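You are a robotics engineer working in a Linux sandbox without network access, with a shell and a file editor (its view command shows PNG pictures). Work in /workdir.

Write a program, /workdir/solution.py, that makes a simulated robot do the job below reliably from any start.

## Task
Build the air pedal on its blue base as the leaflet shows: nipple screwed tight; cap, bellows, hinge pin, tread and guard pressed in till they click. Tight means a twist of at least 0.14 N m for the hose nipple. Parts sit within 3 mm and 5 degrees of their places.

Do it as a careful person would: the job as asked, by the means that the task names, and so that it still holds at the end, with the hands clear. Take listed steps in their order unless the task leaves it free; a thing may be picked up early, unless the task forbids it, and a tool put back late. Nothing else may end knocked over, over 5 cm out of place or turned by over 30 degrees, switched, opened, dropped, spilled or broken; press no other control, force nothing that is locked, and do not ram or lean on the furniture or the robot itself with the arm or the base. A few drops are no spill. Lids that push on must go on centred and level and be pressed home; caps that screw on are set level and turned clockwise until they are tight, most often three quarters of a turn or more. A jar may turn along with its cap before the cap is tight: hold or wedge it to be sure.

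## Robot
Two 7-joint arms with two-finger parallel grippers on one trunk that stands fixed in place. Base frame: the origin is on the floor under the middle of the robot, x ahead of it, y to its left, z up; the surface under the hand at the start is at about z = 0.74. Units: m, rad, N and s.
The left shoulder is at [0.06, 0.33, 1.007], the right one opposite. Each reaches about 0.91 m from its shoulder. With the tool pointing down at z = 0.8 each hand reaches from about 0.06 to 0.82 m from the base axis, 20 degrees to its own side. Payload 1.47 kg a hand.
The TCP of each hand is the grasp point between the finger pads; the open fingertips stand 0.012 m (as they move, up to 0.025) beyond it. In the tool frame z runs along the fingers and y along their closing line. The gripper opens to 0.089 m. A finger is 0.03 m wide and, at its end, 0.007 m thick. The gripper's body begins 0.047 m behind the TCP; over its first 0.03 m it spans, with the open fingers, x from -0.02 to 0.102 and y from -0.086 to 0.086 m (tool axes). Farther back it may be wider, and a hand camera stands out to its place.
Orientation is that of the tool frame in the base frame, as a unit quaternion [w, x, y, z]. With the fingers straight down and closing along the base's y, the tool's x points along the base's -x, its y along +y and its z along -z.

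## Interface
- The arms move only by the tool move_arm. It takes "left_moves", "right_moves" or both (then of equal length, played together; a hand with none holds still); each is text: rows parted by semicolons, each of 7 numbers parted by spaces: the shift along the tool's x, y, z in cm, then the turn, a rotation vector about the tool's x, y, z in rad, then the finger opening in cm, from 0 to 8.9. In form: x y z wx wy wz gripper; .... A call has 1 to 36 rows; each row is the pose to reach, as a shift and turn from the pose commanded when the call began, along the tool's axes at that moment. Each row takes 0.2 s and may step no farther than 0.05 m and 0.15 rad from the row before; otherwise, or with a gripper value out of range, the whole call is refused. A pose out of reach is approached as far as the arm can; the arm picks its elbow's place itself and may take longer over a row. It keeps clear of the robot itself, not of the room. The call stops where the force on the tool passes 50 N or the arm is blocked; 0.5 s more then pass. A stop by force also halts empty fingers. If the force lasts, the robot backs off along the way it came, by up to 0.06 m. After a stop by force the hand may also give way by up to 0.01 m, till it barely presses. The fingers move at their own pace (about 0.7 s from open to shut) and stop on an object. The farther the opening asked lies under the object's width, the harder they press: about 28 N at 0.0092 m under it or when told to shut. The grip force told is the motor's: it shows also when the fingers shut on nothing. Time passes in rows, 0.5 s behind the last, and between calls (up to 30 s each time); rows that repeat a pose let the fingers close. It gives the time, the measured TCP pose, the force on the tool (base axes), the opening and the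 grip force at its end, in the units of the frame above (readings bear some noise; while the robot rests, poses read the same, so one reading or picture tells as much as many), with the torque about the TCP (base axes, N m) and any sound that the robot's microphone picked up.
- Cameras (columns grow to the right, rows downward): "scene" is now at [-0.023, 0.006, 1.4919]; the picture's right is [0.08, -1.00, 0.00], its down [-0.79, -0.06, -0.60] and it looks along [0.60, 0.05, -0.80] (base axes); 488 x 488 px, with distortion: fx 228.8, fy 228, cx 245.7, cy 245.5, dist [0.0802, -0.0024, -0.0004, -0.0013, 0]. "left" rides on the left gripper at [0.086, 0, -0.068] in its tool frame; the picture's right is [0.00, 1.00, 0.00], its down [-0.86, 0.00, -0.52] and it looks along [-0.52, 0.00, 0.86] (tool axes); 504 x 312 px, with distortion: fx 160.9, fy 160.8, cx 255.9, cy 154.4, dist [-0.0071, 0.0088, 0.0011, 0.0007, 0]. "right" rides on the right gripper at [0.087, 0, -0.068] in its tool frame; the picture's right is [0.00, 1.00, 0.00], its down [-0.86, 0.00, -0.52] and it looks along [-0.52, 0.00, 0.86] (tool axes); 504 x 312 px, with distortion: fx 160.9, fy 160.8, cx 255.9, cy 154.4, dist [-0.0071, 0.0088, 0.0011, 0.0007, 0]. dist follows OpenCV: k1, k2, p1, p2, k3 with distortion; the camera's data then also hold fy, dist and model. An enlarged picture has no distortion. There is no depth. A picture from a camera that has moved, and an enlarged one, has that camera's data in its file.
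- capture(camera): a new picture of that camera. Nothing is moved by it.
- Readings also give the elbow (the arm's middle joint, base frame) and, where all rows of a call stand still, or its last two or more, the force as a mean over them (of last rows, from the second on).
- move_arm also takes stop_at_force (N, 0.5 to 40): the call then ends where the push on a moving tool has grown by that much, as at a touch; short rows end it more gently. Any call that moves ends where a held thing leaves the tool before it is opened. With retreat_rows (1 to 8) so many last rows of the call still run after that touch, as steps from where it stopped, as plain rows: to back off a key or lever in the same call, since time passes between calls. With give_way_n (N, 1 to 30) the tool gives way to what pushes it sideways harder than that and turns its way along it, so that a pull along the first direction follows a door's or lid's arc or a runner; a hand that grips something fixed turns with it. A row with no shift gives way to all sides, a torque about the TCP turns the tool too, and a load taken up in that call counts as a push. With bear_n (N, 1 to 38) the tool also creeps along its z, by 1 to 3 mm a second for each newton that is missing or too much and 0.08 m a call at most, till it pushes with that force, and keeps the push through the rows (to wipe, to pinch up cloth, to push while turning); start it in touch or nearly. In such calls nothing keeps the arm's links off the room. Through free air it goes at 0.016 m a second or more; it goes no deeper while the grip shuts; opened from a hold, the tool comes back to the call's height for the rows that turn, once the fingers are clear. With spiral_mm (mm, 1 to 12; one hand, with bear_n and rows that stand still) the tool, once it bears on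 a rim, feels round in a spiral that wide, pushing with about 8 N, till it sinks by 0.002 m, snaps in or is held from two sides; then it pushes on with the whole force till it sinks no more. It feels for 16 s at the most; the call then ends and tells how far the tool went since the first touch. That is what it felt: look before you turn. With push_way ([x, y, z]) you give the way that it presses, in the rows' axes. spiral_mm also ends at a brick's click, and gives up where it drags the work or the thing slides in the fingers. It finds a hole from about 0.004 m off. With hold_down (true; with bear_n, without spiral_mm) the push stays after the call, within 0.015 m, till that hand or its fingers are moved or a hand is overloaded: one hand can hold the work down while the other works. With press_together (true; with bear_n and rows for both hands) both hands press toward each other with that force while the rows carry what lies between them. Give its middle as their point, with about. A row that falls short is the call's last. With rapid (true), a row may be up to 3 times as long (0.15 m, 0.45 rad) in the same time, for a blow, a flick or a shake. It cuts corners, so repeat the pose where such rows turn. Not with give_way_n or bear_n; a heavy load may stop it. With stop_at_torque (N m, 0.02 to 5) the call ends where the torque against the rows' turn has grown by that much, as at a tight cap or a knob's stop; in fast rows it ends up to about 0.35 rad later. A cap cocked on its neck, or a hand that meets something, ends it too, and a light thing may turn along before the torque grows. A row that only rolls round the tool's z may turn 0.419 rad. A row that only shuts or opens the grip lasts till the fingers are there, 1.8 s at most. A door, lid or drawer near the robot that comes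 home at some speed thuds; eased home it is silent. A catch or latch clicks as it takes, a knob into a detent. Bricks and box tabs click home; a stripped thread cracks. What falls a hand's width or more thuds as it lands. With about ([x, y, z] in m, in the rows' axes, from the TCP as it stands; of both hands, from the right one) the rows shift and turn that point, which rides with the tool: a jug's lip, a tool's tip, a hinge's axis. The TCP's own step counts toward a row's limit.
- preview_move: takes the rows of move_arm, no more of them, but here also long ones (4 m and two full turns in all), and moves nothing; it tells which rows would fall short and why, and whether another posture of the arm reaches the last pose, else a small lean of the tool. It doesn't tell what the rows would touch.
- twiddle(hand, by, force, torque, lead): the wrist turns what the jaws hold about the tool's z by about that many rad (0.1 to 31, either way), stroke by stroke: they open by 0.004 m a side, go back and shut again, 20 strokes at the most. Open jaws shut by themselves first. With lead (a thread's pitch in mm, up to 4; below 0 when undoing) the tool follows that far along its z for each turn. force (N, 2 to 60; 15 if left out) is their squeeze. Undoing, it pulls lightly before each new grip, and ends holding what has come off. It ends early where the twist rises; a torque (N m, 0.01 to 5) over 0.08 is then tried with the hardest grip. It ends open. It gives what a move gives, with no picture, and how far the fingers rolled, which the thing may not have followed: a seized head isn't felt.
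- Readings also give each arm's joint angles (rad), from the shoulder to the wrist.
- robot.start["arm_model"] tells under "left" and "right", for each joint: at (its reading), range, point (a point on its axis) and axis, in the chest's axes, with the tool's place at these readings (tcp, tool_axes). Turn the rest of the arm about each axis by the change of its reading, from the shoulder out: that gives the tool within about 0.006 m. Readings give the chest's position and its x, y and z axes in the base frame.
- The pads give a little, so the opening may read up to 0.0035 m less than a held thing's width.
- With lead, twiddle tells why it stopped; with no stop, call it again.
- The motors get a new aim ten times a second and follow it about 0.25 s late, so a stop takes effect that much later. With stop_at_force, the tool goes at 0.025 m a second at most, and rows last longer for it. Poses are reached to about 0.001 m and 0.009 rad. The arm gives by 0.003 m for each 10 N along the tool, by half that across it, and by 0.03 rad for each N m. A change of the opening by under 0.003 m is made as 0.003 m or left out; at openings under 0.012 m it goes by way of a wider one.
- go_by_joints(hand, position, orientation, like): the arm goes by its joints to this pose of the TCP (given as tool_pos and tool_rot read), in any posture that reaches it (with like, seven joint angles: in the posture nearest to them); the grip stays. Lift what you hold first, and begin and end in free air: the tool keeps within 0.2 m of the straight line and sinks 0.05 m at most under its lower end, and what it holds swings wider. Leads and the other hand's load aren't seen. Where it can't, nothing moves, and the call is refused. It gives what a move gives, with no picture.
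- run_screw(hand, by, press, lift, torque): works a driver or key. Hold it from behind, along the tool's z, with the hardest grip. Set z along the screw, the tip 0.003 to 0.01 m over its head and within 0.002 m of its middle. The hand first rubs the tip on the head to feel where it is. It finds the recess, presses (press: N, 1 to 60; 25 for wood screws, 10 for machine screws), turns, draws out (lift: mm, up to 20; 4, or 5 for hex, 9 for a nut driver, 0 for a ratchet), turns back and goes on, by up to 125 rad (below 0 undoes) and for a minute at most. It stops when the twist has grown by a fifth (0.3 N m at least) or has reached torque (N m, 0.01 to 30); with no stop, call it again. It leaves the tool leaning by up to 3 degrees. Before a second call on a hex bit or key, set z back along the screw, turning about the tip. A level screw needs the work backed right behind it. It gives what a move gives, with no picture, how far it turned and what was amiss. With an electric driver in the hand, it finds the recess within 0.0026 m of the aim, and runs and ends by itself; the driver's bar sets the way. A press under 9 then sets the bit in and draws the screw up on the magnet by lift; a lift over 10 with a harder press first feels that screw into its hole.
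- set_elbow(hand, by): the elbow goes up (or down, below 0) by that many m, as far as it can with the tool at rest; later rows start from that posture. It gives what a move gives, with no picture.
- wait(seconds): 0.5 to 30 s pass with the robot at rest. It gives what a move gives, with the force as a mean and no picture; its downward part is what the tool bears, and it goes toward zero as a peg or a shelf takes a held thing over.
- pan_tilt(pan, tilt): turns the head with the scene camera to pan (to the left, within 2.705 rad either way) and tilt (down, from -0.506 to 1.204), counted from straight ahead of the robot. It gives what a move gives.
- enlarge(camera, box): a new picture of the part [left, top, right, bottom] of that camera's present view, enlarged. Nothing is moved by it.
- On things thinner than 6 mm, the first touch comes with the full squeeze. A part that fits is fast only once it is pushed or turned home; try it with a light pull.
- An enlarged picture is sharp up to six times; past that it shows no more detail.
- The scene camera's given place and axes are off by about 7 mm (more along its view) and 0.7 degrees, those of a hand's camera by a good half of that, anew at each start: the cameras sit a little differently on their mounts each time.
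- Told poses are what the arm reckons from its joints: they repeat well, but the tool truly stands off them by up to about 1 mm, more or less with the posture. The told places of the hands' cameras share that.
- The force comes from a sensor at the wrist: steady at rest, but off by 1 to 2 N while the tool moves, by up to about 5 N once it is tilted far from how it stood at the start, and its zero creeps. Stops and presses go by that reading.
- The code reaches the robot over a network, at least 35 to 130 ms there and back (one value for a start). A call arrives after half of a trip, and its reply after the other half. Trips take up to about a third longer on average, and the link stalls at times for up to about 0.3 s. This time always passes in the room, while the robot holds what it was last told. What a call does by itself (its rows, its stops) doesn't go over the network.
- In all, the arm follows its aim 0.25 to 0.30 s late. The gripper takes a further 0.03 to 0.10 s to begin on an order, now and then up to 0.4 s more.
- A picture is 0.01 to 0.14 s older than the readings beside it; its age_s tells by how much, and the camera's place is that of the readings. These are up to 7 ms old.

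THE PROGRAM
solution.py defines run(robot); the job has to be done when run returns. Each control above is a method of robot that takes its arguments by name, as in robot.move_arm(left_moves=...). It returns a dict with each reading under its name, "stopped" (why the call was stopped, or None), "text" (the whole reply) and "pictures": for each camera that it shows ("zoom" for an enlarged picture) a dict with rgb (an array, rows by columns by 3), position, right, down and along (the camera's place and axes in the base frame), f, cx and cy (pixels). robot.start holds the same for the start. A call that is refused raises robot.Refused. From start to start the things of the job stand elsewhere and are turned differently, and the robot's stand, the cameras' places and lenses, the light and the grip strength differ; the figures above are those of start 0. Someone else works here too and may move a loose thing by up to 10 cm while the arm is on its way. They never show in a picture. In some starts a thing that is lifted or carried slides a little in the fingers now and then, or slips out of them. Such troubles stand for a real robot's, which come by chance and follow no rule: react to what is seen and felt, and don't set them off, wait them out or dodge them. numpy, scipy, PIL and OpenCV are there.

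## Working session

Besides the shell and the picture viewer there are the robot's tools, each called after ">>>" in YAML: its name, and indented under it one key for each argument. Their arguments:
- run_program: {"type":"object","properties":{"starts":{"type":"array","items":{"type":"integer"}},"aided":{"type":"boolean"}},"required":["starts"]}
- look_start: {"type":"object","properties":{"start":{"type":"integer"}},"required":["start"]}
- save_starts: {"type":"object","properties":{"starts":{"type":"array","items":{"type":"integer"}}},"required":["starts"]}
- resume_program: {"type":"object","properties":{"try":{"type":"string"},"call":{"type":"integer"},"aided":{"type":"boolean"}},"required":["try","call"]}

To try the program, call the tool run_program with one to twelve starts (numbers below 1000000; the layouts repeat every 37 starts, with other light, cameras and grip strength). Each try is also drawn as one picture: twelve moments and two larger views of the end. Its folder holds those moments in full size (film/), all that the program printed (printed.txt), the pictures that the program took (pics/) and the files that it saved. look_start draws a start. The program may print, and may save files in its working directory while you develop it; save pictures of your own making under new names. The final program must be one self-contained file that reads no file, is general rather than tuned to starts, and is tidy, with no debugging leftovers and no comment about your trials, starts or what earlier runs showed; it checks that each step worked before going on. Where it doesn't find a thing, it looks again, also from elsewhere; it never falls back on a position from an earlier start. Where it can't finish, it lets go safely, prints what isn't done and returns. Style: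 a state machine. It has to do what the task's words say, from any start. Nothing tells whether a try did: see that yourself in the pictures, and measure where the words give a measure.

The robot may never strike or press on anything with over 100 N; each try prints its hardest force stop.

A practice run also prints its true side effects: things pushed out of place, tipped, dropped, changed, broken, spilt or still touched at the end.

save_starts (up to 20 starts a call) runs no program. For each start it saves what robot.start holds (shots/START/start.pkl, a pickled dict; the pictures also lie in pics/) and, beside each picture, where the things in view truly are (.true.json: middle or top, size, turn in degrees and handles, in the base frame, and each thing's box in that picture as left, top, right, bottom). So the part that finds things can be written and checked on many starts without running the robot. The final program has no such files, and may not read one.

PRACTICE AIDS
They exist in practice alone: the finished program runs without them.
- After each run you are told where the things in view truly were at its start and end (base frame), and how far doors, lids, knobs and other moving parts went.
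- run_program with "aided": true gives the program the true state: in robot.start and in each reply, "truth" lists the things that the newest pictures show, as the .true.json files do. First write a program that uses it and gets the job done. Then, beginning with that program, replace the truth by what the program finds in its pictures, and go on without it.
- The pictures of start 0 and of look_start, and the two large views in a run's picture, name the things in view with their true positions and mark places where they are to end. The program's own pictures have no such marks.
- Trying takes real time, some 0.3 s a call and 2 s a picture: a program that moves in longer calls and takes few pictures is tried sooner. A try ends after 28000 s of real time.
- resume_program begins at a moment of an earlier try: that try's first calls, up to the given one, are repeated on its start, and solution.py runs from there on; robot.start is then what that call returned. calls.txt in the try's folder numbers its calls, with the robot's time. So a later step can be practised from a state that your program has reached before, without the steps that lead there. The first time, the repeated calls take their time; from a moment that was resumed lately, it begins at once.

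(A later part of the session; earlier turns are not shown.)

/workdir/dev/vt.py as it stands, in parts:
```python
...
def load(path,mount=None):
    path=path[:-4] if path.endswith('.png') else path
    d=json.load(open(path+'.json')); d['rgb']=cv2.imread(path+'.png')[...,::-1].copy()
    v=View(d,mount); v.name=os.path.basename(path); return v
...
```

>>> run_program:
  starts: [100000,100001,100002,100003,100004,100005,100006,100007,100008,100009,100010,100011]

```text
start 100000: the program ran to its end; ended at 768 s after 549 calls; force stops 0; side effects: none; picture: runs/045_start100000/film.png
truly, at the start (base frame, m): return spring middle [0.481, -0.197, 0.755], turned 151.0 degrees; return spring middle [0.496, -0.283, 0.755], turned 164.0 degrees; pedal treadle middle [0.622, 0.145, 0.753], turned -75.0 degrees; hose nipple middle [0.57, -0.417, 0.752], turned -149.0 degrees; dust cap middle [0.468, -0.236, 0.747], turned 49.0 degrees; air bellows middle [0.399, -0.084, 0.755], turned -89.0 degrees; hinge pin middle [0.638, -0.261, 0.757], turned -69.0 degrees; ribbed tread middle [0.386, 0.117, 0.759], turned 135.0 degrees; toe guard middle [0.765, 0.261, 0.765], turned -173.0 degrees; tread rest middle [0.414, 0.105, 0.748], turned -104.0 degrees; pedal base middle [0.594, -0.05, 0.763], turned -90.0 degrees; pedal parts board middle [0.67, -0.267, 0.75], turned -80.0 degrees; shaft cap middle [0.532, 0.414, 0.756], turned -90.0 degrees; motor armature middle [0.66, 0.43, 0.854], turned -90.0 degrees; belt pulley middle [0.403, 0.455, 0.749], turned -90.0 degrees; shaft collar middle [0.532, 0.468, 0.756], turned -90.0 degrees
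truly, at the end (base frame, m): return spring middle [0.609, -0.036, 0.766], turned -120.0 degrees; return spring middle [0.608, -0.061, 0.766], turned 140.0 degrees; pedal treadle middle [0.571, -0.047, 0.772], turned -91.0 degrees; hose nipple middle [0.673, -0.05, 0.772], turned -160.0 degrees; dust cap middle [0.673, -0.05, 0.785], turned -60.0 degrees; air bellows middle [0.565, -0.047, 0.766], turned 44.0 degrees; hinge pin middle [0.52, -0.054, 0.772], turned -179.0 degrees; ribbed tread middle [0.578, -0.047, 0.787], turned 89.0 degrees; toe guard middle [0.62, -0.049, 0.799], turned 89.0 degrees; belt pulley middle [0.403, 0.455, 0.749], turned -90.0 degrees; cooling fan middle [0.405, 0.55, 0.746], turned -90.0 degrees; carbon brush middle [0.47, 0.491, 0.756], turned -95.0 degrees; carbon brush middle [0.47, 0.564, 0.756], turned -85.0 degrees; bearing board middle [0.5, 0.495, 0.75], turned -90.0 degrees; shaft collar middle [0.532, 0.468, 0.756], turned -90.0 degrees; ball bearing middle [0.532, 0.522, 0.759], turned -90.0 degrees
fitted: the nipple
SEAT: the right arm was stopped: stopped (right hand): the held thing left the tool; the commanded pose is now the measured one
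fitted: the cap
fitted: the bellows
fitted: the spring
fitted: the spring
fitted: the treadle
fitted: the pin
fitted: the tread
fitted: the guard
The air pedal is built.

start 100001: the program ran to its end; ended at 695 s after 531 calls; force stops 0; side effects: none; picture: runs/045_start100001/film.png
truly, at the start (base frame, m): return spring middle [0.743, -0.294, 0.755], turned -52.0 degrees; return spring middle [0.711, -0.138, 0.755], turned 155.0 degrees; pedal treadle middle [0.65, 0.058, 0.753], turned -91.0 degrees; hose nipple middle [0.636, -0.392, 0.752], turned 52.0 degrees; dust cap middle [0.507, -0.151, 0.747], turned 30.0 degrees; air bellows middle [0.407, -0.186, 0.755], turned 17.0 degrees; hinge pin middle [0.62, -0.262, 0.757], turned -74.0 degrees; ribbed tread middle [0.521, 0.083, 0.746], turned 41.0 degrees; toe guard middle [0.698, 0.205, 0.765], turned -50.0 degrees; tread rest middle [0.54, 0.185, 0.748], turned -90.0 degrees; pedal base middle [0.594, -0.05, 0.763], turned -90.0 degrees; pedal parts board middle [0.651, -0.27, 0.75], turned -85.0 degrees; shaft cap middle [0.532, 0.414, 0.756], turned -90.0 degrees; motor armature middle [0.66, 0.43, 0.854], turned -90.0 degrees; belt pulley middle [0.403, 0.455, 0.749], turned -90.0 degrees
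truly, at the end (base frame, m): return spring middle [0.608, -0.035, 0.766], turned -9.0 degrees; pedal treadle middle [0.57, -0.047, 0.772], turned -92.0 degrees; hose nipple middle [0.672, -0.051, 0.772], turned 122.0 degrees; dust cap middle [0.672, -0.051, 0.785], turned 89.0 degrees; air bellows middle [0.564, -0.046, 0.766], turned 13.0 degrees; hinge pin middle [0.519, -0.052, 0.772], turned -174.0 degrees; ribbed tread middle [0.577, -0.048, 0.787], turned 88.0 degrees; toe guard middle [0.619, -0.049, 0.799], turned 88.0 degrees; belt pulley middle [0.403, 0.455, 0.749], turned -90.0 degrees; cooling fan middle [0.405, 0.55, 0.746], turned -90.0 degrees; carbon brush middle [0.47, 0.491, 0.756], turned -95.0 degrees; carbon brush middle [0.47, 0.564, 0.756], turned -85.0 degrees; bearing board middle [0.5, 0.495, 0.75], turned -90.0 degrees; shaft collar middle [0.532, 0.468, 0.756], turned -90.0 degrees; ball bearing middle [0.532, 0.522, 0.759], turned -90.0 degrees; shaft cap middle [0.532, 0.414, 0.756], turned -90.0 degrees
fitted: the nipple
fitted: the cap
fitted: the bellows
fitted: the spring
fitted: the spring
fitted: the treadle
fitted: the pin
fitted: the tread
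fitted: the guard
The air pedal is built.

start 100002: the program ran to its end; ended at 707 s after 566 calls; force stops 0; side effects: none; picture: runs/045_start100002/film.png
truly, at the start (base frame, m): return spring middle [0.401, -0.23, 0.755], turned 44.0 degrees; return spring middle [0.729, -0.1, 0.755], turned 161.0 degrees; pedal treadle middle [0.726, 0.405, 0.753], turned 111.0 degrees; hose nipple middle [0.563, -0.253, 0.752], turned 103.0 degrees; dust cap middle [0.504, -0.136, 0.747], turned -65.0 degrees; air bellows middle [0.449, -0.091, 0.755], turned -110.0 degrees; hinge pin middle [0.612, -0.106, 0.757], turned -81.0 degrees; ribbed tread middle [0.412, 0.066, 0.746], turned 7.0 degrees; toe guard middle [0.503, 0.447, 0.765], turned -28.0 degrees; pedal parts board middle [0.642, -0.118, 0.75], turned -91.0 degrees; pedal base middle [0.594, 0.1, 0.763], turned -90.0 degrees; tread rest middle [0.54, 0.335, 0.748], turned -90.0 degrees; green motor wire middle [0.576, -0.409, 0.748]; bench motor cord middle [0.751, -0.309, 0.753]; black motor wire middle [0.598, -0.425, 0.75]
truly, at the end (base frame, m): return spring middle [0.609, 0.114, 0.766], turned 152.0 degrees; return spring middle [0.608, 0.088, 0.766], turned 115.0 degrees; pedal treadle middle [0.571, 0.102, 0.772], turned -91.0 degrees; hose nipple middle [0.673, 0.1, 0.772], turned 164.0 degrees; dust cap middle [0.673, 0.1, 0.786], turned -132.0 degrees; air bellows middle [0.565, 0.103, 0.766], turned 71.0 degrees; hinge pin middle [0.52, 0.097, 0.772], turned -2.0 degrees; ribbed tread middle [0.578, 0.102, 0.787], turned -92.0 degrees; toe guard middle [0.62, 0.102, 0.799], turned 89.0 degrees; belt pulley middle [0.403, 0.605, 0.749], turned -90.0 degrees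; green spade terminal middle [0.509, -0.486, 0.743], turned -180.0 degrees; carbon brush middle [0.47, 0.641, 0.756], turned -95.0 degrees; shaft cap middle [0.532, 0.564, 0.756], turned -90.0 degrees; black spade terminal middle [0.549, -0.486, 0.743], turned -180.0 degrees; shaft collar middle [0.532, 0.618, 0.756], turned -90.0 degrees; cooling fan middle [0.405, 0.7, 0.746], turned -90.0 degrees
fitted: the nipple
fitted: the cap
fitted: the bellows
fitted: the spring
fitted: the spring
fitted: the treadle
fitted: the pin
fitted: the tread
fitted: the guard
The air pedal is built.

start 100003: the program ran to its end; ended at 770 s after 583 calls; force stops 0; side effects: none; picture: runs/045_start100003/film.png
truly, at the start (base frame, m): return spring middle [0.473, -0.212, 0.755], turned 123.0 degrees; return spring middle [0.521, -0.312, 0.755], turned 156.0 degrees; pedal treadle middle [0.67, 0.109, 0.753], turned -54.0 degrees; hose nipple middle [0.561, -0.172, 0.752], turned 174.0 degrees; dust cap middle [0.577, -0.224, 0.747], turned -131.0 degrees; air bellows middle [0.526, 0.075, 0.755], turned -60.0 degrees; hinge pin middle [0.659, -0.291, 0.757], turned -69.0 degrees; ribbed tread middle [0.378, 0.194, 0.752], turned 177.0 degrees; toe guard middle [0.673, 0.259, 0.765], turned -25.0 degrees; tread rest middle [0.411, 0.127, 0.748], turned -111.0 degrees; pedal base middle [0.594, -0.05, 0.763], turned -90.0 degrees; shaft cap middle [0.532, 0.414, 0.756], turned -90.0 degrees; motor armature middle [0.66, 0.43, 0.854], turned -90.0 degrees; pedal parts board middle [0.691, -0.297, 0.75], turned -80.0 degrees
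truly, at the end (base frame, m): return spring middle [0.609, -0.035, 0.766], turned -149.0 degrees; return spring middle [0.609, -0.062, 0.766], turned 130.0 degrees; pedal treadle middle [0.571, -0.048, 0.772], turned -91.0 degrees; hose nipple middle [0.673, -0.05, 0.772], turned 156.0 degrees; dust cap middle [0.673, -0.05, 0.785], turned 56.0 degrees; air bellows middle [0.566, -0.047, 0.766], turned 7.0 degrees; hinge pin middle [0.52, -0.054, 0.772], turned 179.0 degrees; ribbed tread middle [0.578, -0.049, 0.787], turned 89.0 degrees; toe guard middle [0.621, -0.049, 0.799], turned 89.0 degrees; belt pulley middle [0.403, 0.455, 0.749], turned -90.0 degrees; cooling fan middle [0.405, 0.55, 0.746], turned -90.0 degrees; carbon brush middle [0.47, 0.491, 0.756], turned -95.0 degrees; carbon brush middle [0.47, 0.564, 0.756], turned -85.0 degrees; bearing board middle [0.5, 0.495, 0.75], turned -90.0 degrees; shaft collar middle [0.532, 0.468, 0.756], turned -90.0 degrees; ball bearing middle [0.532, 0.522, 0.759], turned -90.0 degrees
fitted: the nipple
fitted: the cap
fitted: the bellows
fitted: the spring
TAKE: the spring has been moved
fitted: the spring
fitted: the treadle
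fitted: the pin
fitted: the tread
fitted: the guard
The air pedal is built.

start 100004: the program ran to its end; ended at 766 s after 556 calls; force stops 0; side effects: none; picture: runs/045_start100004/film.png
truly, at the start (base frame, m): return spring middle [0.704, 0.039, 0.755], turned 176.0 degrees; return spring middle [0.562, -0.33, 0.755], turned -141.0 degrees; pedal treadle middle [0.721, 0.096, 0.753], turned -94.0 degrees; hose nipple middle [0.577, -0.276, 0.752], turned -32.0 degrees; dust cap middle [0.515, -0.336, 0.747], turned -114.0 degrees; air bellows middle [0.523, 0.057, 0.755], turned -70.0 degrees; hinge pin middle [0.684, -0.24, 0.757], turned -48.0 degrees; ribbed tread middle [0.792, -0.003, 0.746], turned -180.0 degrees; toe guard middle [0.764, 0.215, 0.765], turned -10.0 degrees; tread rest middle [0.59, 0.185, 0.748], turned -90.0 degrees; pedal base middle [0.644, -0.05, 0.763], turned -90.0 degrees
truly, at the end (base frame, m): return spring middle [0.656, -0.062, 0.766], turned -164.0 degrees; return spring middle [0.657, -0.037, 0.766], turned -98.0 degrees; pedal treadle middle [0.62, -0.048, 0.772], turned -92.0 degrees; hose nipple middle [0.722, -0.051, 0.772], turned -161.0 degrees; dust cap middle [0.722, -0.051, 0.785], turned 148.0 degrees; air bellows middle [0.614, -0.048, 0.766], turned 85.0 degrees; hinge pin middle [0.569, -0.054, 0.772], turned 179.0 degrees; ribbed tread middle [0.627, -0.048, 0.787], turned -92.0 degrees; toe guard middle [0.669, -0.05, 0.799], turned 88.0 degrees; belt pulley middle [0.453, 0.455, 0.749], turned -90.0 degrees; cooling fan middle [0.455, 0.55, 0.746], turned -90.0 degrees; carbon brush middle [0.52, 0.491, 0.756], turned -95.0 degrees; carbon brush middle [0.52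, 0.564, 0.756], turned -85.0 degrees; bearing board middle [0.55, 0.495, 0.75], turned -90.0 degrees; shaft collar middle [0.582, 0.468, 0.756], turned -90.0 degrees; ball bearing middle [0.582, 0.522, 0.759], turned -90.0 degrees
fitted: the nipple
fitted: the cap
fitted: the bellows
fitted: the spring
fitted: the spring
fitted: the treadle
fitted: the pin
fitted: the tread
fitted: the guard
The air pedal is built.

start 100005: the program ran to its end; ended at 1103 s after 789 calls; force stops 0; side effects: none; picture: runs/045_start100005/film.png
truly, at the start (base frame, m): return spring middle [0.832, -0.147, 0.755], turned 141.0 degrees; return spring middle [0.739, -0.283, 0.755], turned -22.0 degrees; pedal treadle middle [0.744, 0.146, 0.753], turned 82.0 degrees; hose nipple middle [0.626, -0.298, 0.752], turned 146.0 degrees; dust cap middle [0.58, -0.275, 0.747], turned -91.0 degrees; air bellows middle [0.549, -0.07, 0.755], turned -14.0 degrees; hinge pin middle [0.696, -0.152, 0.757], turned -90.0 degrees; ribbed tread middle [0.536, 0.127, 0.746], turned 19.0 degrees; toe guard middle [0.784, 0.277, 0.765], turned -75.0 degrees; pedal parts board middle [0.724, -0.169, 0.75], turned -101.0 degrees; green motor wire middle [0.676, -0.509, 0.748]; black motor wire middle [0.698, -0.525, 0.75]; green spade terminal middle [0.609, -0.586, 0.743], turned -180.0 degrees; white motor wire middle [0.719, -0.54, 0.753]; pedal base middle [0.694, 0.0, 0.763], turned -90.0 degrees; tread rest middle [0.64, 0.235, 0.748], turned -90.0 degrees
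truly, at the end (base frame, m): return spring middle [0.708, 0.016, 0.766], turned 21.0 degrees; pedal treadle middle [0.671, 0.005, 0.772], turned -92.0 degrees; hose nipple middle [0.773, 0.0, 0.772], turned 134.0 degrees; dust cap middle [0.773, 0.0, 0.785], turned -82.0 degrees; air bellows middle [0.665, 0.004, 0.766], turned -84.0 degrees; hinge pin middle [0.62, -0.001, 0.772], turned -174.0 degrees; ribbed tread middle [0.677, 0.004, 0.787], turned 89.0 degrees; toe guard middle [0.72, 0.002, 0.799], turned 88.0 degrees; belt pulley middle [0.503, 0.505, 0.749], turned -90.0 degrees; cooling fan middle [0.505, 0.6, 0.746], turned -90.0 degrees; carbon brush middle [0.57, 0.541, 0.756], turned -95.0 degrees; carbon brush middle [0.57, 0.614, 0.756], turned -85.0 degrees; bearing board middle [0.6, 0.545, 0.75], turned -90.0 degrees; shaft cap middle [0.632, 0.464, 0.756], turned -90.0 degrees; shaft collar middle [0.632, 0.518, 0.756], turned -90.0 degrees; green spade terminal middle [0.609, -0.586, 0.743], turned -180.0 degrees
fitted: the nipple
TAKE: the cap has been moved
fitted: the cap
fitted: the bellows
fitted: the spring
fitted: the spring
fitted: the treadle
fitted: the pin
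fitted: the tread
fitted: the guard
The air pedal is built.

start 100006: the program ran to its end; ended at 772 s after 586 calls; force stops 0; side effects: none; picture: runs/045_start100006/film.png
truly, at the start (base frame, m): return spring middle [0.719, -0.164, 0.755], turned 4.0 degrees; return spring middle [0.514, -0.018, 0.755], turned -124.0 degrees; pedal treadle middle [0.689, 0.086, 0.753], turned -85.0 degrees; hose nipple middle [0.561, -0.161, 0.752], turned 171.0 degrees; dust cap middle [0.77, -0.152, 0.747], turned -119.0 degrees; air bellows middle [0.487, 0.062, 0.755], turned -140.0 degrees; hinge pin middle [0.683, -0.296, 0.757], turned -75.0 degrees; ribbed tread middle [0.565, 0.248, 0.749], turned 57.0 degrees; toe guard middle [0.738, 0.217, 0.765], turned -67.0 degrees; tread rest middle [0.59, 0.185, 0.748], turned -90.0 degrees; pedal base middle [0.644, -0.05, 0.763], turned -90.0 degrees; pedal parts board middle [0.714, -0.304, 0.75], turned -85.0 degrees
truly, at the end (base frame, m): return spring middle [0.659, -0.035, 0.766], turned 145.0 degrees; pedal treadle middle [0.621, -0.046, 0.772], turned -92.0 degrees; hose nipple middle [0.723, -0.05, 0.772], turned 34.0 degrees; dust cap middle [0.723, -0.05, 0.785], turned 116.0 degrees; air bellows middle [0.615, -0.046, 0.766], turned 173.0 degrees; hinge pin middle [0.57, -0.052, 0.772], turned -155.0 degrees; ribbed tread middle [0.628, -0.047, 0.787], turned -91.0 degrees; toe guard middle [0.67, -0.048, 0.799], turned 88.0 degrees; belt pulley middle [0.453, 0.455, 0.749], turned -90.0 degrees; cooling fan middle [0.455, 0.55, 0.746], turned -90.0 degrees; carbon brush middle [0.52, 0.491, 0.756], turned -95.0 degrees; carbon brush middle [0.52, 0.564, 0.756],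 turned -85.0 degrees; bearing board middle [0.55, 0.495, 0.75], turned -90.0 degrees; shaft collar middle [0.582, 0.468, 0.756], turned -90.0 degrees; ball bearing middle [0.582, 0.522, 0.759], turned -90.0 degrees; shaft cap middle [0.582, 0.414, 0.756], turned -90.0 degrees
TAKE: the nipple has been moved
fitted: the nipple
fitted: the cap
fitted: the bellows
fitted: the spring
fitted: the spring
fitted: the treadle
fitted: the pin
fitted: the tread
fitted: the guard
The air pedal is built.

start 100007: the program ran to its end; ended at 823 s after 625 calls; force stops 0; side effects: none; picture: runs/045_start100007/film.png
truly, at the start (base frame, m): return spring middle [0.784, -0.266, 0.755], turned -158.0 degrees; return spring middle [0.728, 0.119, 0.755], turned -149.0 degrees; pedal treadle middle [0.667, 0.189, 0.753], turned 97.0 degrees; hose nipple middle [0.681, -0.142, 0.761], turned 151.0 degrees; dust cap middle [0.404, -0.065, 0.747], turned -54.0 degrees; air bellows middle [0.413, 0.063, 0.755], turned 22.0 degrees; hinge pin middle [0.613, -0.125, 0.757], turned -87.0 degrees; ribbed tread middle [0.381, 0.251, 0.746], turned 170.0 degrees; toe guard middle [0.682, 0.335, 0.765], turned 133.0 degrees; tread rest middle [0.54, 0.285, 0.748], turned -90.0 degrees; pedal base middle [0.594, 0.05, 0.763], turned -90.0 degrees; pedal parts board middle [0.645, -0.129, 0.75], turned -76.0 degrees
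truly, at the end (base frame, m): return spring middle [0.608, 0.039, 0.766], turned 66.0 degrees; return spring middle [0.609, 0.064, 0.766], turned -83.0 degrees; pedal treadle middle [0.571, 0.053, 0.772], turned -91.0 degrees; hose nipple middle [0.673, 0.051, 0.772], turned 146.0 degrees; dust cap middle [0.673, 0.051, 0.785], turned -134.0 degrees; air bellows middle [0.565, 0.053, 0.766], turned 166.0 degrees; hinge pin middle [0.52, 0.046, 0.772], turned -180.0 degrees; ribbed tread middle [0.578, 0.053, 0.787], turned 89.0 degrees; toe guard middle [0.62, 0.052, 0.799], turned 89.0 degrees; belt pulley middle [0.403, 0.555, 0.749], turned -90.0 degrees; carbon brush middle [0.47, 0.591, 0.756], turned -95.0 degrees; shaft cap middle [0.532, 0.514, 0.756], turned -90.0 degrees; green spade terminal middle [0.509, -0.536, 0.743], turned -180.0 degrees; cooling fan middle [0.405, 0.65, 0.746], turned -90.0 degrees; shaft collar middle [0.532, 0.568, 0.756], turned -90.0 degrees; bearing board middle [0.5, 0.595, 0.75], turned -90.0 degrees
fitted: the nipple
fitted: the cap
SEAT: the bellows has slipped out
fitted: the bellows
fitted: the spring
fitted: the spring
TAKE: the treadle is not where it was
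TAKE: the treadle has slipped out
TAKE: the treadle has slipped out
fitted: the treadle
fitted: the pin
fitted: the tread
fitted: the guard
The air pedal is built.

start 100008: the program ran to its end; ended at 1313 s after 861 calls; force stops 0; side effects: none; picture: runs/045_start100008/film.png
truly, at the start (base frame, m): return spring middle [0.393, -0.107, 0.755], turned -169.0 degrees; return spring middle [0.468, -0.268, 0.755], turned 109.0 degrees; pedal treadle middle [0.402, 0.123, 0.753], turned 146.0 degrees; hose nipple middle [0.508, -0.174, 0.752], turned 123.0 degrees; dust cap middle [0.7, -0.319, 0.747], turned 142.0 degrees; air bellows middle [0.766, 0.319, 0.755], turned -22.0 degrees; hinge pin middle [0.562, -0.165, 0.757], turned -104.0 degrees; ribbed tread middle [0.571, 0.162, 0.746], turned -100.0 degrees; toe guard middle [0.707, 0.21, 0.765], turned 19.0 degrees; tread rest middle [0.54, 0.235, 0.748], turned -90.0 degrees; pedal base middle [0.594, 0.0, 0.763], turned -90.0 degrees; pedal parts board middle [0.585, -0.187, 0.75], turned -114.0 degrees; shaft cap middle [0.532, 0.464, 0.756], turned -90.0 degrees; motor armature middle [0.66, 0.48, 0.854], turned -90.0 degrees
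truly, at the end (base frame, m): return spring middle [0.608, 0.014, 0.766], turned 99.0 degrees; return spring middle [0.608, -0.011, 0.766], turned 85.0 degrees; pedal treadle middle [0.571, 0.003, 0.772], turned -91.0 degrees; hose nipple middle [0.673, 0.0, 0.772], turned -148.0 degrees; dust cap middle [0.673, 0.0, 0.785], turned -148.0 degrees; air bellows middle [0.565, 0.003, 0.766], turned -72.0 degrees; hinge pin middle [0.52, -0.004, 0.772], turned -180.0 degrees; ribbed tread middle [0.577, 0.003, 0.787], turned 89.0 degrees; toe guard middle [0.62, 0.001, 0.799], turned 89.0 degrees; belt pulley middle [0.403, 0.505, 0.749], turned -90.0 degrees; carbon brush middle [0.47, 0.541, 0.756], turned -95.0 degrees; cooling fan middle [0.405, 0.6, 0.746], turned -90.0 degrees; bearing board middle [0.5, 0.545, 0.75], turned -90.0 degrees; shaft cap middle [0.532, 0.464, 0.756], turned -90.0 degrees; carbon brush middle [0.47, 0.614, 0.756], turned -85.0 degrees; shaft collar middle [0.532, 0.518, 0.756], turned -90.0 degrees
SEAT: the left arm was stopped: stopped (left hand): the held thing left the tool; the commanded pose is now the measured one
CONFIRM: the nipple does not sit in its place
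TAKE: the nipple has slipped out
TAKE: the nipple is not where it was
PUT_DOWN: the right arm was stopped: stopped (right hand): the held thing left the tool; the commanded pose is now the measured one
fitted: the nipple
fitted: the cap
fitted: the bellows
fitted: the spring
fitted: the spring
fitted: the treadle
fitted: the pin
fitted: the tread
fitted: the guard
The air pedal is built.

start 100009: the program ran to its end; ended at 822 s after 630 calls; force stops 0; side effects: none; picture: runs/045_start100009/film.png
truly, at the start (base frame, m): return spring middle [0.555, -0.233, 0.755], turned 96.0 degrees; return spring middle [0.492, -0.128, 0.755], turned 92.0 degrees; pedal treadle middle [0.739, 0.168, 0.753], turned -98.0 degrees; hose nipple middle [0.481, -0.079, 0.752], turned -56.0 degrees; dust cap middle [0.717, -0.052, 0.747], turned -112.0 degrees; air bellows middle [0.504, 0.346, 0.755], turned -45.0 degrees; hinge pin middle [0.715, -0.155, 0.757], turned -101.0 degrees; ribbed tread middle [0.453, 0.197, 0.759], turned -68.0 degrees; toe guard middle [0.726, 0.325, 0.765], turned -129.0 degrees; pedal parts board middle [0.739, -0.176, 0.75], turned -112.0 degrees; green motor wire middle [0.626, -0.459, 0.748]; tread rest middle [0.485, 0.206, 0.748], turned -101.0 degrees; bench motor cord middle [0.801, -0.359, 0.753]; black motor wire middle [0.648, -0.475, 0.75]; white motor wire middle [0.669, -0.49, 0.753]; black spade terminal middle [0.599, -0.536, 0.743], turned -180.0 degrees
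truly, at the end (base frame, m): return spring middle [0.658, 0.039, 0.766], turned 72.0 degrees; return spring middle [0.658, 0.065, 0.766], turned -179.0 degrees; pedal treadle middle [0.622, 0.054, 0.772], turned -92.0 degrees; hose nipple middle [0.723, 0.051, 0.772], turned -136.0 degrees; dust cap middle [0.724, 0.051, 0.786], turned 3.0 degrees; air bellows middle [0.616, 0.054, 0.766], turned -91.0 degrees; hinge pin middle [0.57, 0.048, 0.772], turned 180.0 degrees; ribbed tread middle [0.628, 0.054, 0.787], turned -92.0 degrees; toe guard middle [0.671, 0.052, 0.799], turned 88.0 degrees; belt pulley middle [0.453, 0.555, 0.749], turned -90.0 degrees; carbon brush middle [0.52, 0.591, 0.756], turned -95.0 degrees; cooling fan middle [0.455, 0.65, 0.746], turned -90.0 degrees; green spade terminal middle [0.559, -0.536, 0.743], turned -180.0 degrees; shaft cap middle [0.582, 0.514, 0.756], turned -90.0 degrees; bearing board middle [0.55, 0.595, 0.75], turned -90.0 degrees; shaft collar middle [0.582, 0.568, 0.756], turned -90.0 degrees
fitted: the nipple
TAKE: the cap is not where it was
fitted: the cap
fitted: the bellows
fitted: the spring
fitted: the spring
fitted: the treadle
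fitted: the pin
fitted: the tread
fitted: the guard
The air pedal is built.

start 100010: the program ran to its end; ended at 737 s after 543 calls; force stops 0; side effects: none; picture: runs/045_start100010/film.png
truly, at the start (base frame, m): return spring middle [0.749, -0.155, 0.755], turned 173.0 degrees; return spring middle [0.547, -0.061, 0.755], turned 37.0 degrees; pedal treadle middle [0.421, 0.169, 0.753], turned 28.0 degrees; hose nipple middle [0.725, -0.273, 0.752], turned -26.0 degrees; dust cap middle [0.511, -0.084, 0.747], turned 85.0 degrees; air bellows middle [0.714, 0.212, 0.755], turned 169.0 degrees; hinge pin middle [0.618, -0.202, 0.757], turned -77.0 degrees; ribbed tread middle [0.599, 0.251, 0.752], turned 49.0 degrees; toe guard middle [0.851, 0.293, 0.765], turned 54.0 degrees; tread rest middle [0.604, 0.196, 0.748], turned -67.0 degrees; pedal base middle [0.594, 0.05, 0.763], turned -90.0 degrees; pedal parts board middle [0.648, -0.212, 0.75], turned -87.0 degrees; green motor wire middle [0.576, -0.459, 0.748]; black motor wire middle [0.598, -0.475, 0.75]; white motor wire middle [0.619, -0.49, 0.753]
truly, at the end (base frame, m): return spring middle [0.608, 0.038, 0.766], turned 58.0 degrees; return spring middle [0.609, 0.064, 0.766], turned 126.0 degrees; pedal treadle middle [0.572, 0.053, 0.772], turned -91.0 degrees; hose nipple middle [0.674, 0.05, 0.772], turned -60.0 degrees; dust cap middle [0.674, 0.051, 0.786], turned -92.0 degrees; air bellows middle [0.566, 0.053, 0.766], turned -105.0 degrees; hinge pin middle [0.521, 0.047, 0.772], turned 179.0 degrees; ribbed tread middle [0.578, 0.052, 0.788], turned -90.0 degrees; toe guard middle [0.621, 0.051, 0.799], turned 89.0 degrees; belt pulley middle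 [0.403, 0.555, 0.749], turned -90.0 degrees; carbon brush middle [0.47, 0.591, 0.756], turned -95.0 degrees; shaft cap middle [0.532, 0.514, 0.756], turned -90.0 degrees; green spade terminal middle [0.509, -0.536, 0.743], turned -180.0 degrees; cooling fan middle [0.405, 0.65, 0.746], turned -90.0 degrees; bearing board middle [0.5, 0.595, 0.75], turned -90.0 degrees; shaft collar middle [0.532, 0.568, 0.756], turned -90.0 degrees
SEAT: the left arm was stopped: stopped (left hand): the held thing left the tool; the commanded pose is now the measured one
fitted: the nipple
fitted: the cap
fitted: the bellows
fitted: the spring
fitted: the spring
fitted: the treadle
fitted: the pin
fitted: the tread
fitted: the guard
The air pedal is built.

start 100011: the program ran to its end; ended at 699 s after 568 calls; force stops 0; side effects: none; picture: runs/045_start100011/film.png
truly, at the start (base frame, m): return spring middle [0.729, 0.003, 0.755], turned -79.0 degrees; return spring middle [0.673, -0.165, 0.755], turned -70.0 degrees; pedal treadle middle [0.663, 0.154, 0.753], turned 91.0 degrees; hose nipple middle [0.471, -0.1, 0.752], turned -156.0 degrees; dust cap middle [0.429, -0.05, 0.747], turned -69.0 degrees; air bellows middle [0.416, 0.058, 0.755], turned -24.0 degrees; hinge pin middle [0.51, -0.241, 0.757], turned -40.0 degrees; ribbed tread middle [0.389, 0.177, 0.746], turned 147.0 degrees; toe guard middle [0.661, 0.289, 0.765], turned -36.0 degrees; tread rest middle [0.54, 0.235, 0.748], turned -90.0 degrees; pedal base middle [0.594, 0.0, 0.763], turned -90.0 degrees; motor armature middle [0.66, 0.48, 0.854], turned -90.0 degrees; shaft cap middle [0.532, 0.464, 0.756], turned -90.0 degrees; armature block middle [0.66, 0.48, 0.77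], turned -90.0 degrees; shaft collar middle [0.532, 0.518, 0.756], turned -90.0 degrees; pedal parts board middle [0.54, -0.23, 0.75], turned -51.0 degrees
truly, at the end (base frame, m): return spring middle [0.609, 0.014, 0.766], turned -13.0 degrees; return spring middle [0.607, -0.012, 0.766], turned -94.0 degrees; pedal treadle middle [0.571, 0.002, 0.772], turned -91.0 degrees; hose nipple middle [0.673, 0.0, 0.772], turned 157.0 degrees; dust cap middle [0.673, 0.0, 0.785], turned -141.0 degrees; air bellows middle [0.565, 0.002, 0.766], turned -115.0 degrees; hinge pin middle [0.52, -0.004, 0.772], turned -180.0 degrees; ribbed tread middle [0.578, 0.001, 0.787], turned 89.0 degrees; toe guard middle [0.62, 0.001, 0.799], turned 89.0 degrees; belt pulley middle [0.403, 0.505, 0.749], turned -90.0 degrees; carbon brush middle [0.47, 0.541, 0.756], turned -95.0 degrees; cooling fan middle [0.405, 0.6, 0.746], turned -90.0 degrees; bearing board middle [0.5, 0.545, 0.75], turned -90.0 degrees; shaft cap middle [0.532, 0.464, 0.756], turned -90.0 degrees; carbon brush middle [0.47, 0.614, 0.756], turned -85.0 degrees; shaft collar middle [0.532, 0.518, 0.756], turned -90.0 degrees
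fitted: the nipple
fitted: the cap
fitted: the bellows
fitted: the spring
fitted: the spring
fitted: the treadle
fitted: the pin
fitted: the tread
fitted: the guard
The air pedal is built.
```

```bash
cd /workdir; ls runs/045_start100001 runs/045_start100001/film; ls runs/045_start100001/pics | tail -12; ls runs/045_start100001/pics | wc -l; tail -5 runs/045_start100001/calls.txt | cut -c1-300; cat runs/045_start100001/printed.txt | tail -5
```

```text
runs/045_start100001:
calls.txt
film
film.png
pics
printed.txt
solution.py

runs/045_start100001/film:
00_0s.png
01_30s.png
02_54s.png
03_94s.png
04_120s.png
05_173s.png
06_219s.png
07_306s.png
08_379s.png
09_521s.png
10_609s.png
11_695s.png
526_zoom.json
526_zoom.png
528_zoom.json
528_zoom.png
538_zoom.json
538_zoom.png
540_zoom.json
540_zoom.png
560_zoom.json
560_zoom.png
566_zoom.json
566_zoom.png
192
527 686.7 s move_arm
528 687.7 s move_arm
529 689.3 s move_arm
530 692.0 s go_by_joints
531 694.5 s go_by_joints
fitted: the treadle
fitted: the pin
fitted: the tread
fitted: the guard
The air pedal is built.
```

View /workdir/runs/045_start100001/film.png

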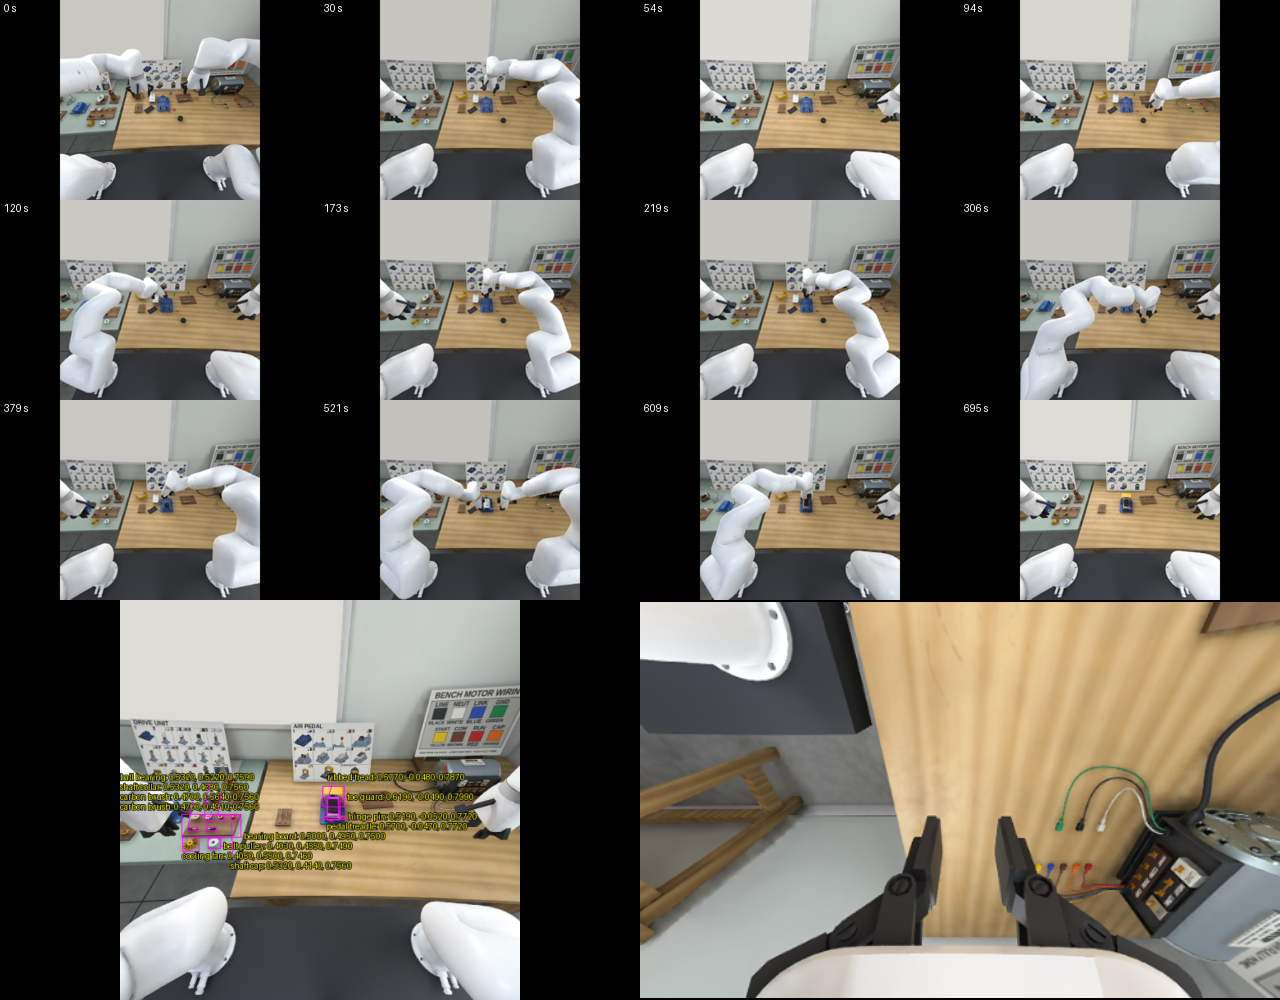

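```bash
cd /workdir && cat runs/045_start100001/pics/566_zoom.json | head -c 600; echo; cat > dev/tail.py <<'E'
import sys, glob, json, numpy as np
from PIL import Image, ImageDraw
run, first, last, cols = sys.argv[1], int(sys.argv[2]), int(sys.argv[3]), int(sys.argv[4])
fs = sorted(glob.glob('runs/%s/pics/*_zoom.png' % run), key=lambda f: int(f.split('/')[-1].split('_')[0]))
fs = fs[first:last or None]
W, H = 1500 // cols, int(1500 // cols * 0.62)
m = Image.new('RGB', (W * cols, H * ((len(fs) + cols - 1) // cols)))
for k, f in enumerate(fs):
    im = Image.open(f).convert('RGB'); im.thumbnail((W, H)); ImageDraw.Draw(im).text((2, 2), f.split('/')[-1][:-9], fill=(255, 0, 255))
    m.paste(im, (k % cols * W, k // cols * H))
m.save('/tmp/m.png')
E
python3 dev/tail.py 045_start100001 -40 0 6
```

```text
{"position": [0.7001, -0.0194, 0.9795], "right": [0.3416, -0.9398, 0.0031], "down": [-0.8053, -0.291, 0.5165], "along": [-0.4845, -0.1789, -0.8563], "f": 250.7, "cx": 253.8, "cy": 175.9, "age_s": 0.101}
```

View /tmp/m.png

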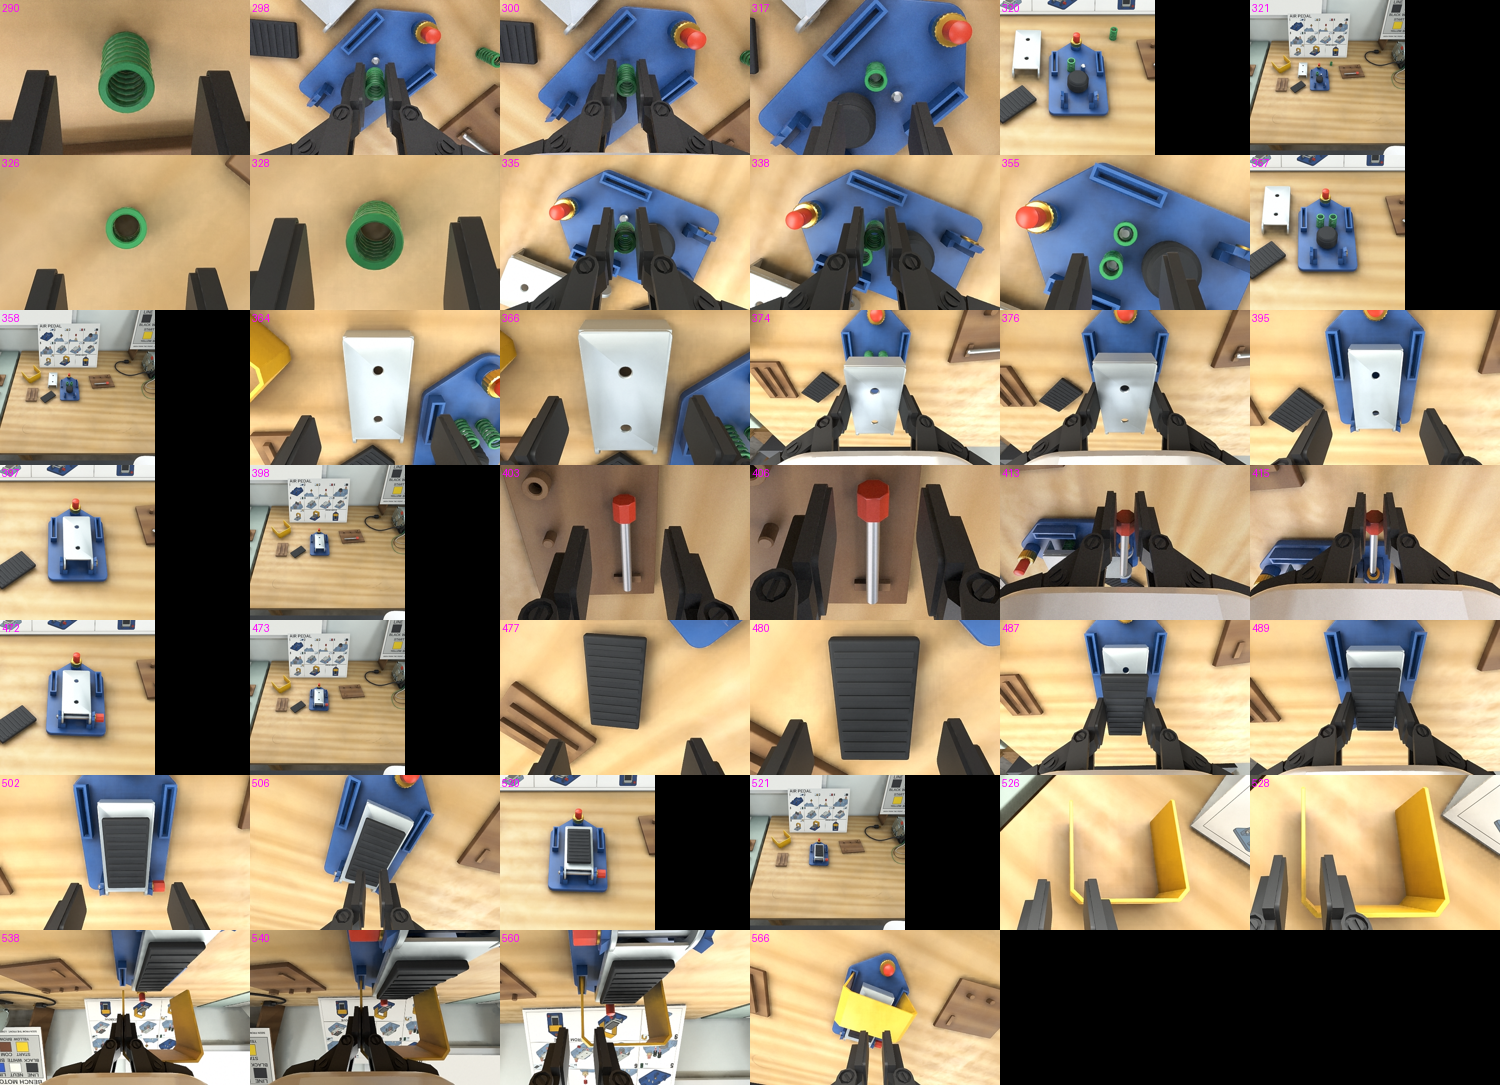

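```bash
cd /workdir && cat > dev/verify.py <<'E'
import sys, glob, json, numpy as np
from PIL import Image, ImageDraw
runs = sorted(glob.glob('runs/%s_start*' % sys.argv[1]))
S = 250
m = Image.new('RGB', (S * 6, S * ((len(runs) + 1) // 2)))
for k, r in enumerate(runs):
    fs = sorted(glob.glob(r + '/pics/*_zoom.png'), key=lambda f: int(f.split('/')[-1].split('_')[0]))
    js = [json.load(open(f[:-3] + 'json')) for f in fs]
    scene = [i for i, j in enumerate(js) if j['position'][2] > 1.4]
    close = [i for i in scene if i + 1 in scene and js[i + 1]['f'] < 600 and js[i]['f'] > 900]
    def green(i):
        a = np.asarray(Image.open(fs[i]).convert('RGB')).astype(int)[150:300, 170:320]
        return ((a[..., 1] > 1.35 * a[..., 0]) & (a[..., 1] > 1.15 * a[..., 2])).sum()
    picks = [max(close, key=green), close[-1], len(fs) - 1]
    for c, i in enumerate(picks):
        im = Image.open(fs[i]).convert('RGB'); w, h = im.size
        im = im.crop((w * .18, h * .18, w * .82, h * .82)) if c < 2 else im.crop(((w - h) / 2, 0, (w + h) / 2, h))
        im = im.resize((S, S)); ImageDraw.Draw(im).text((2, 2), r.split('start')[1] + ' ' + fs[i].split('/')[-1][:-9], fill=(255, 0, 255))
        m.paste(im, ((k % 2 * 3 + c) * S, k // 2 * S))
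m.save('/tmp/m.png')
E
python3 dev/verify.py 045
```

```text
(no output)
```

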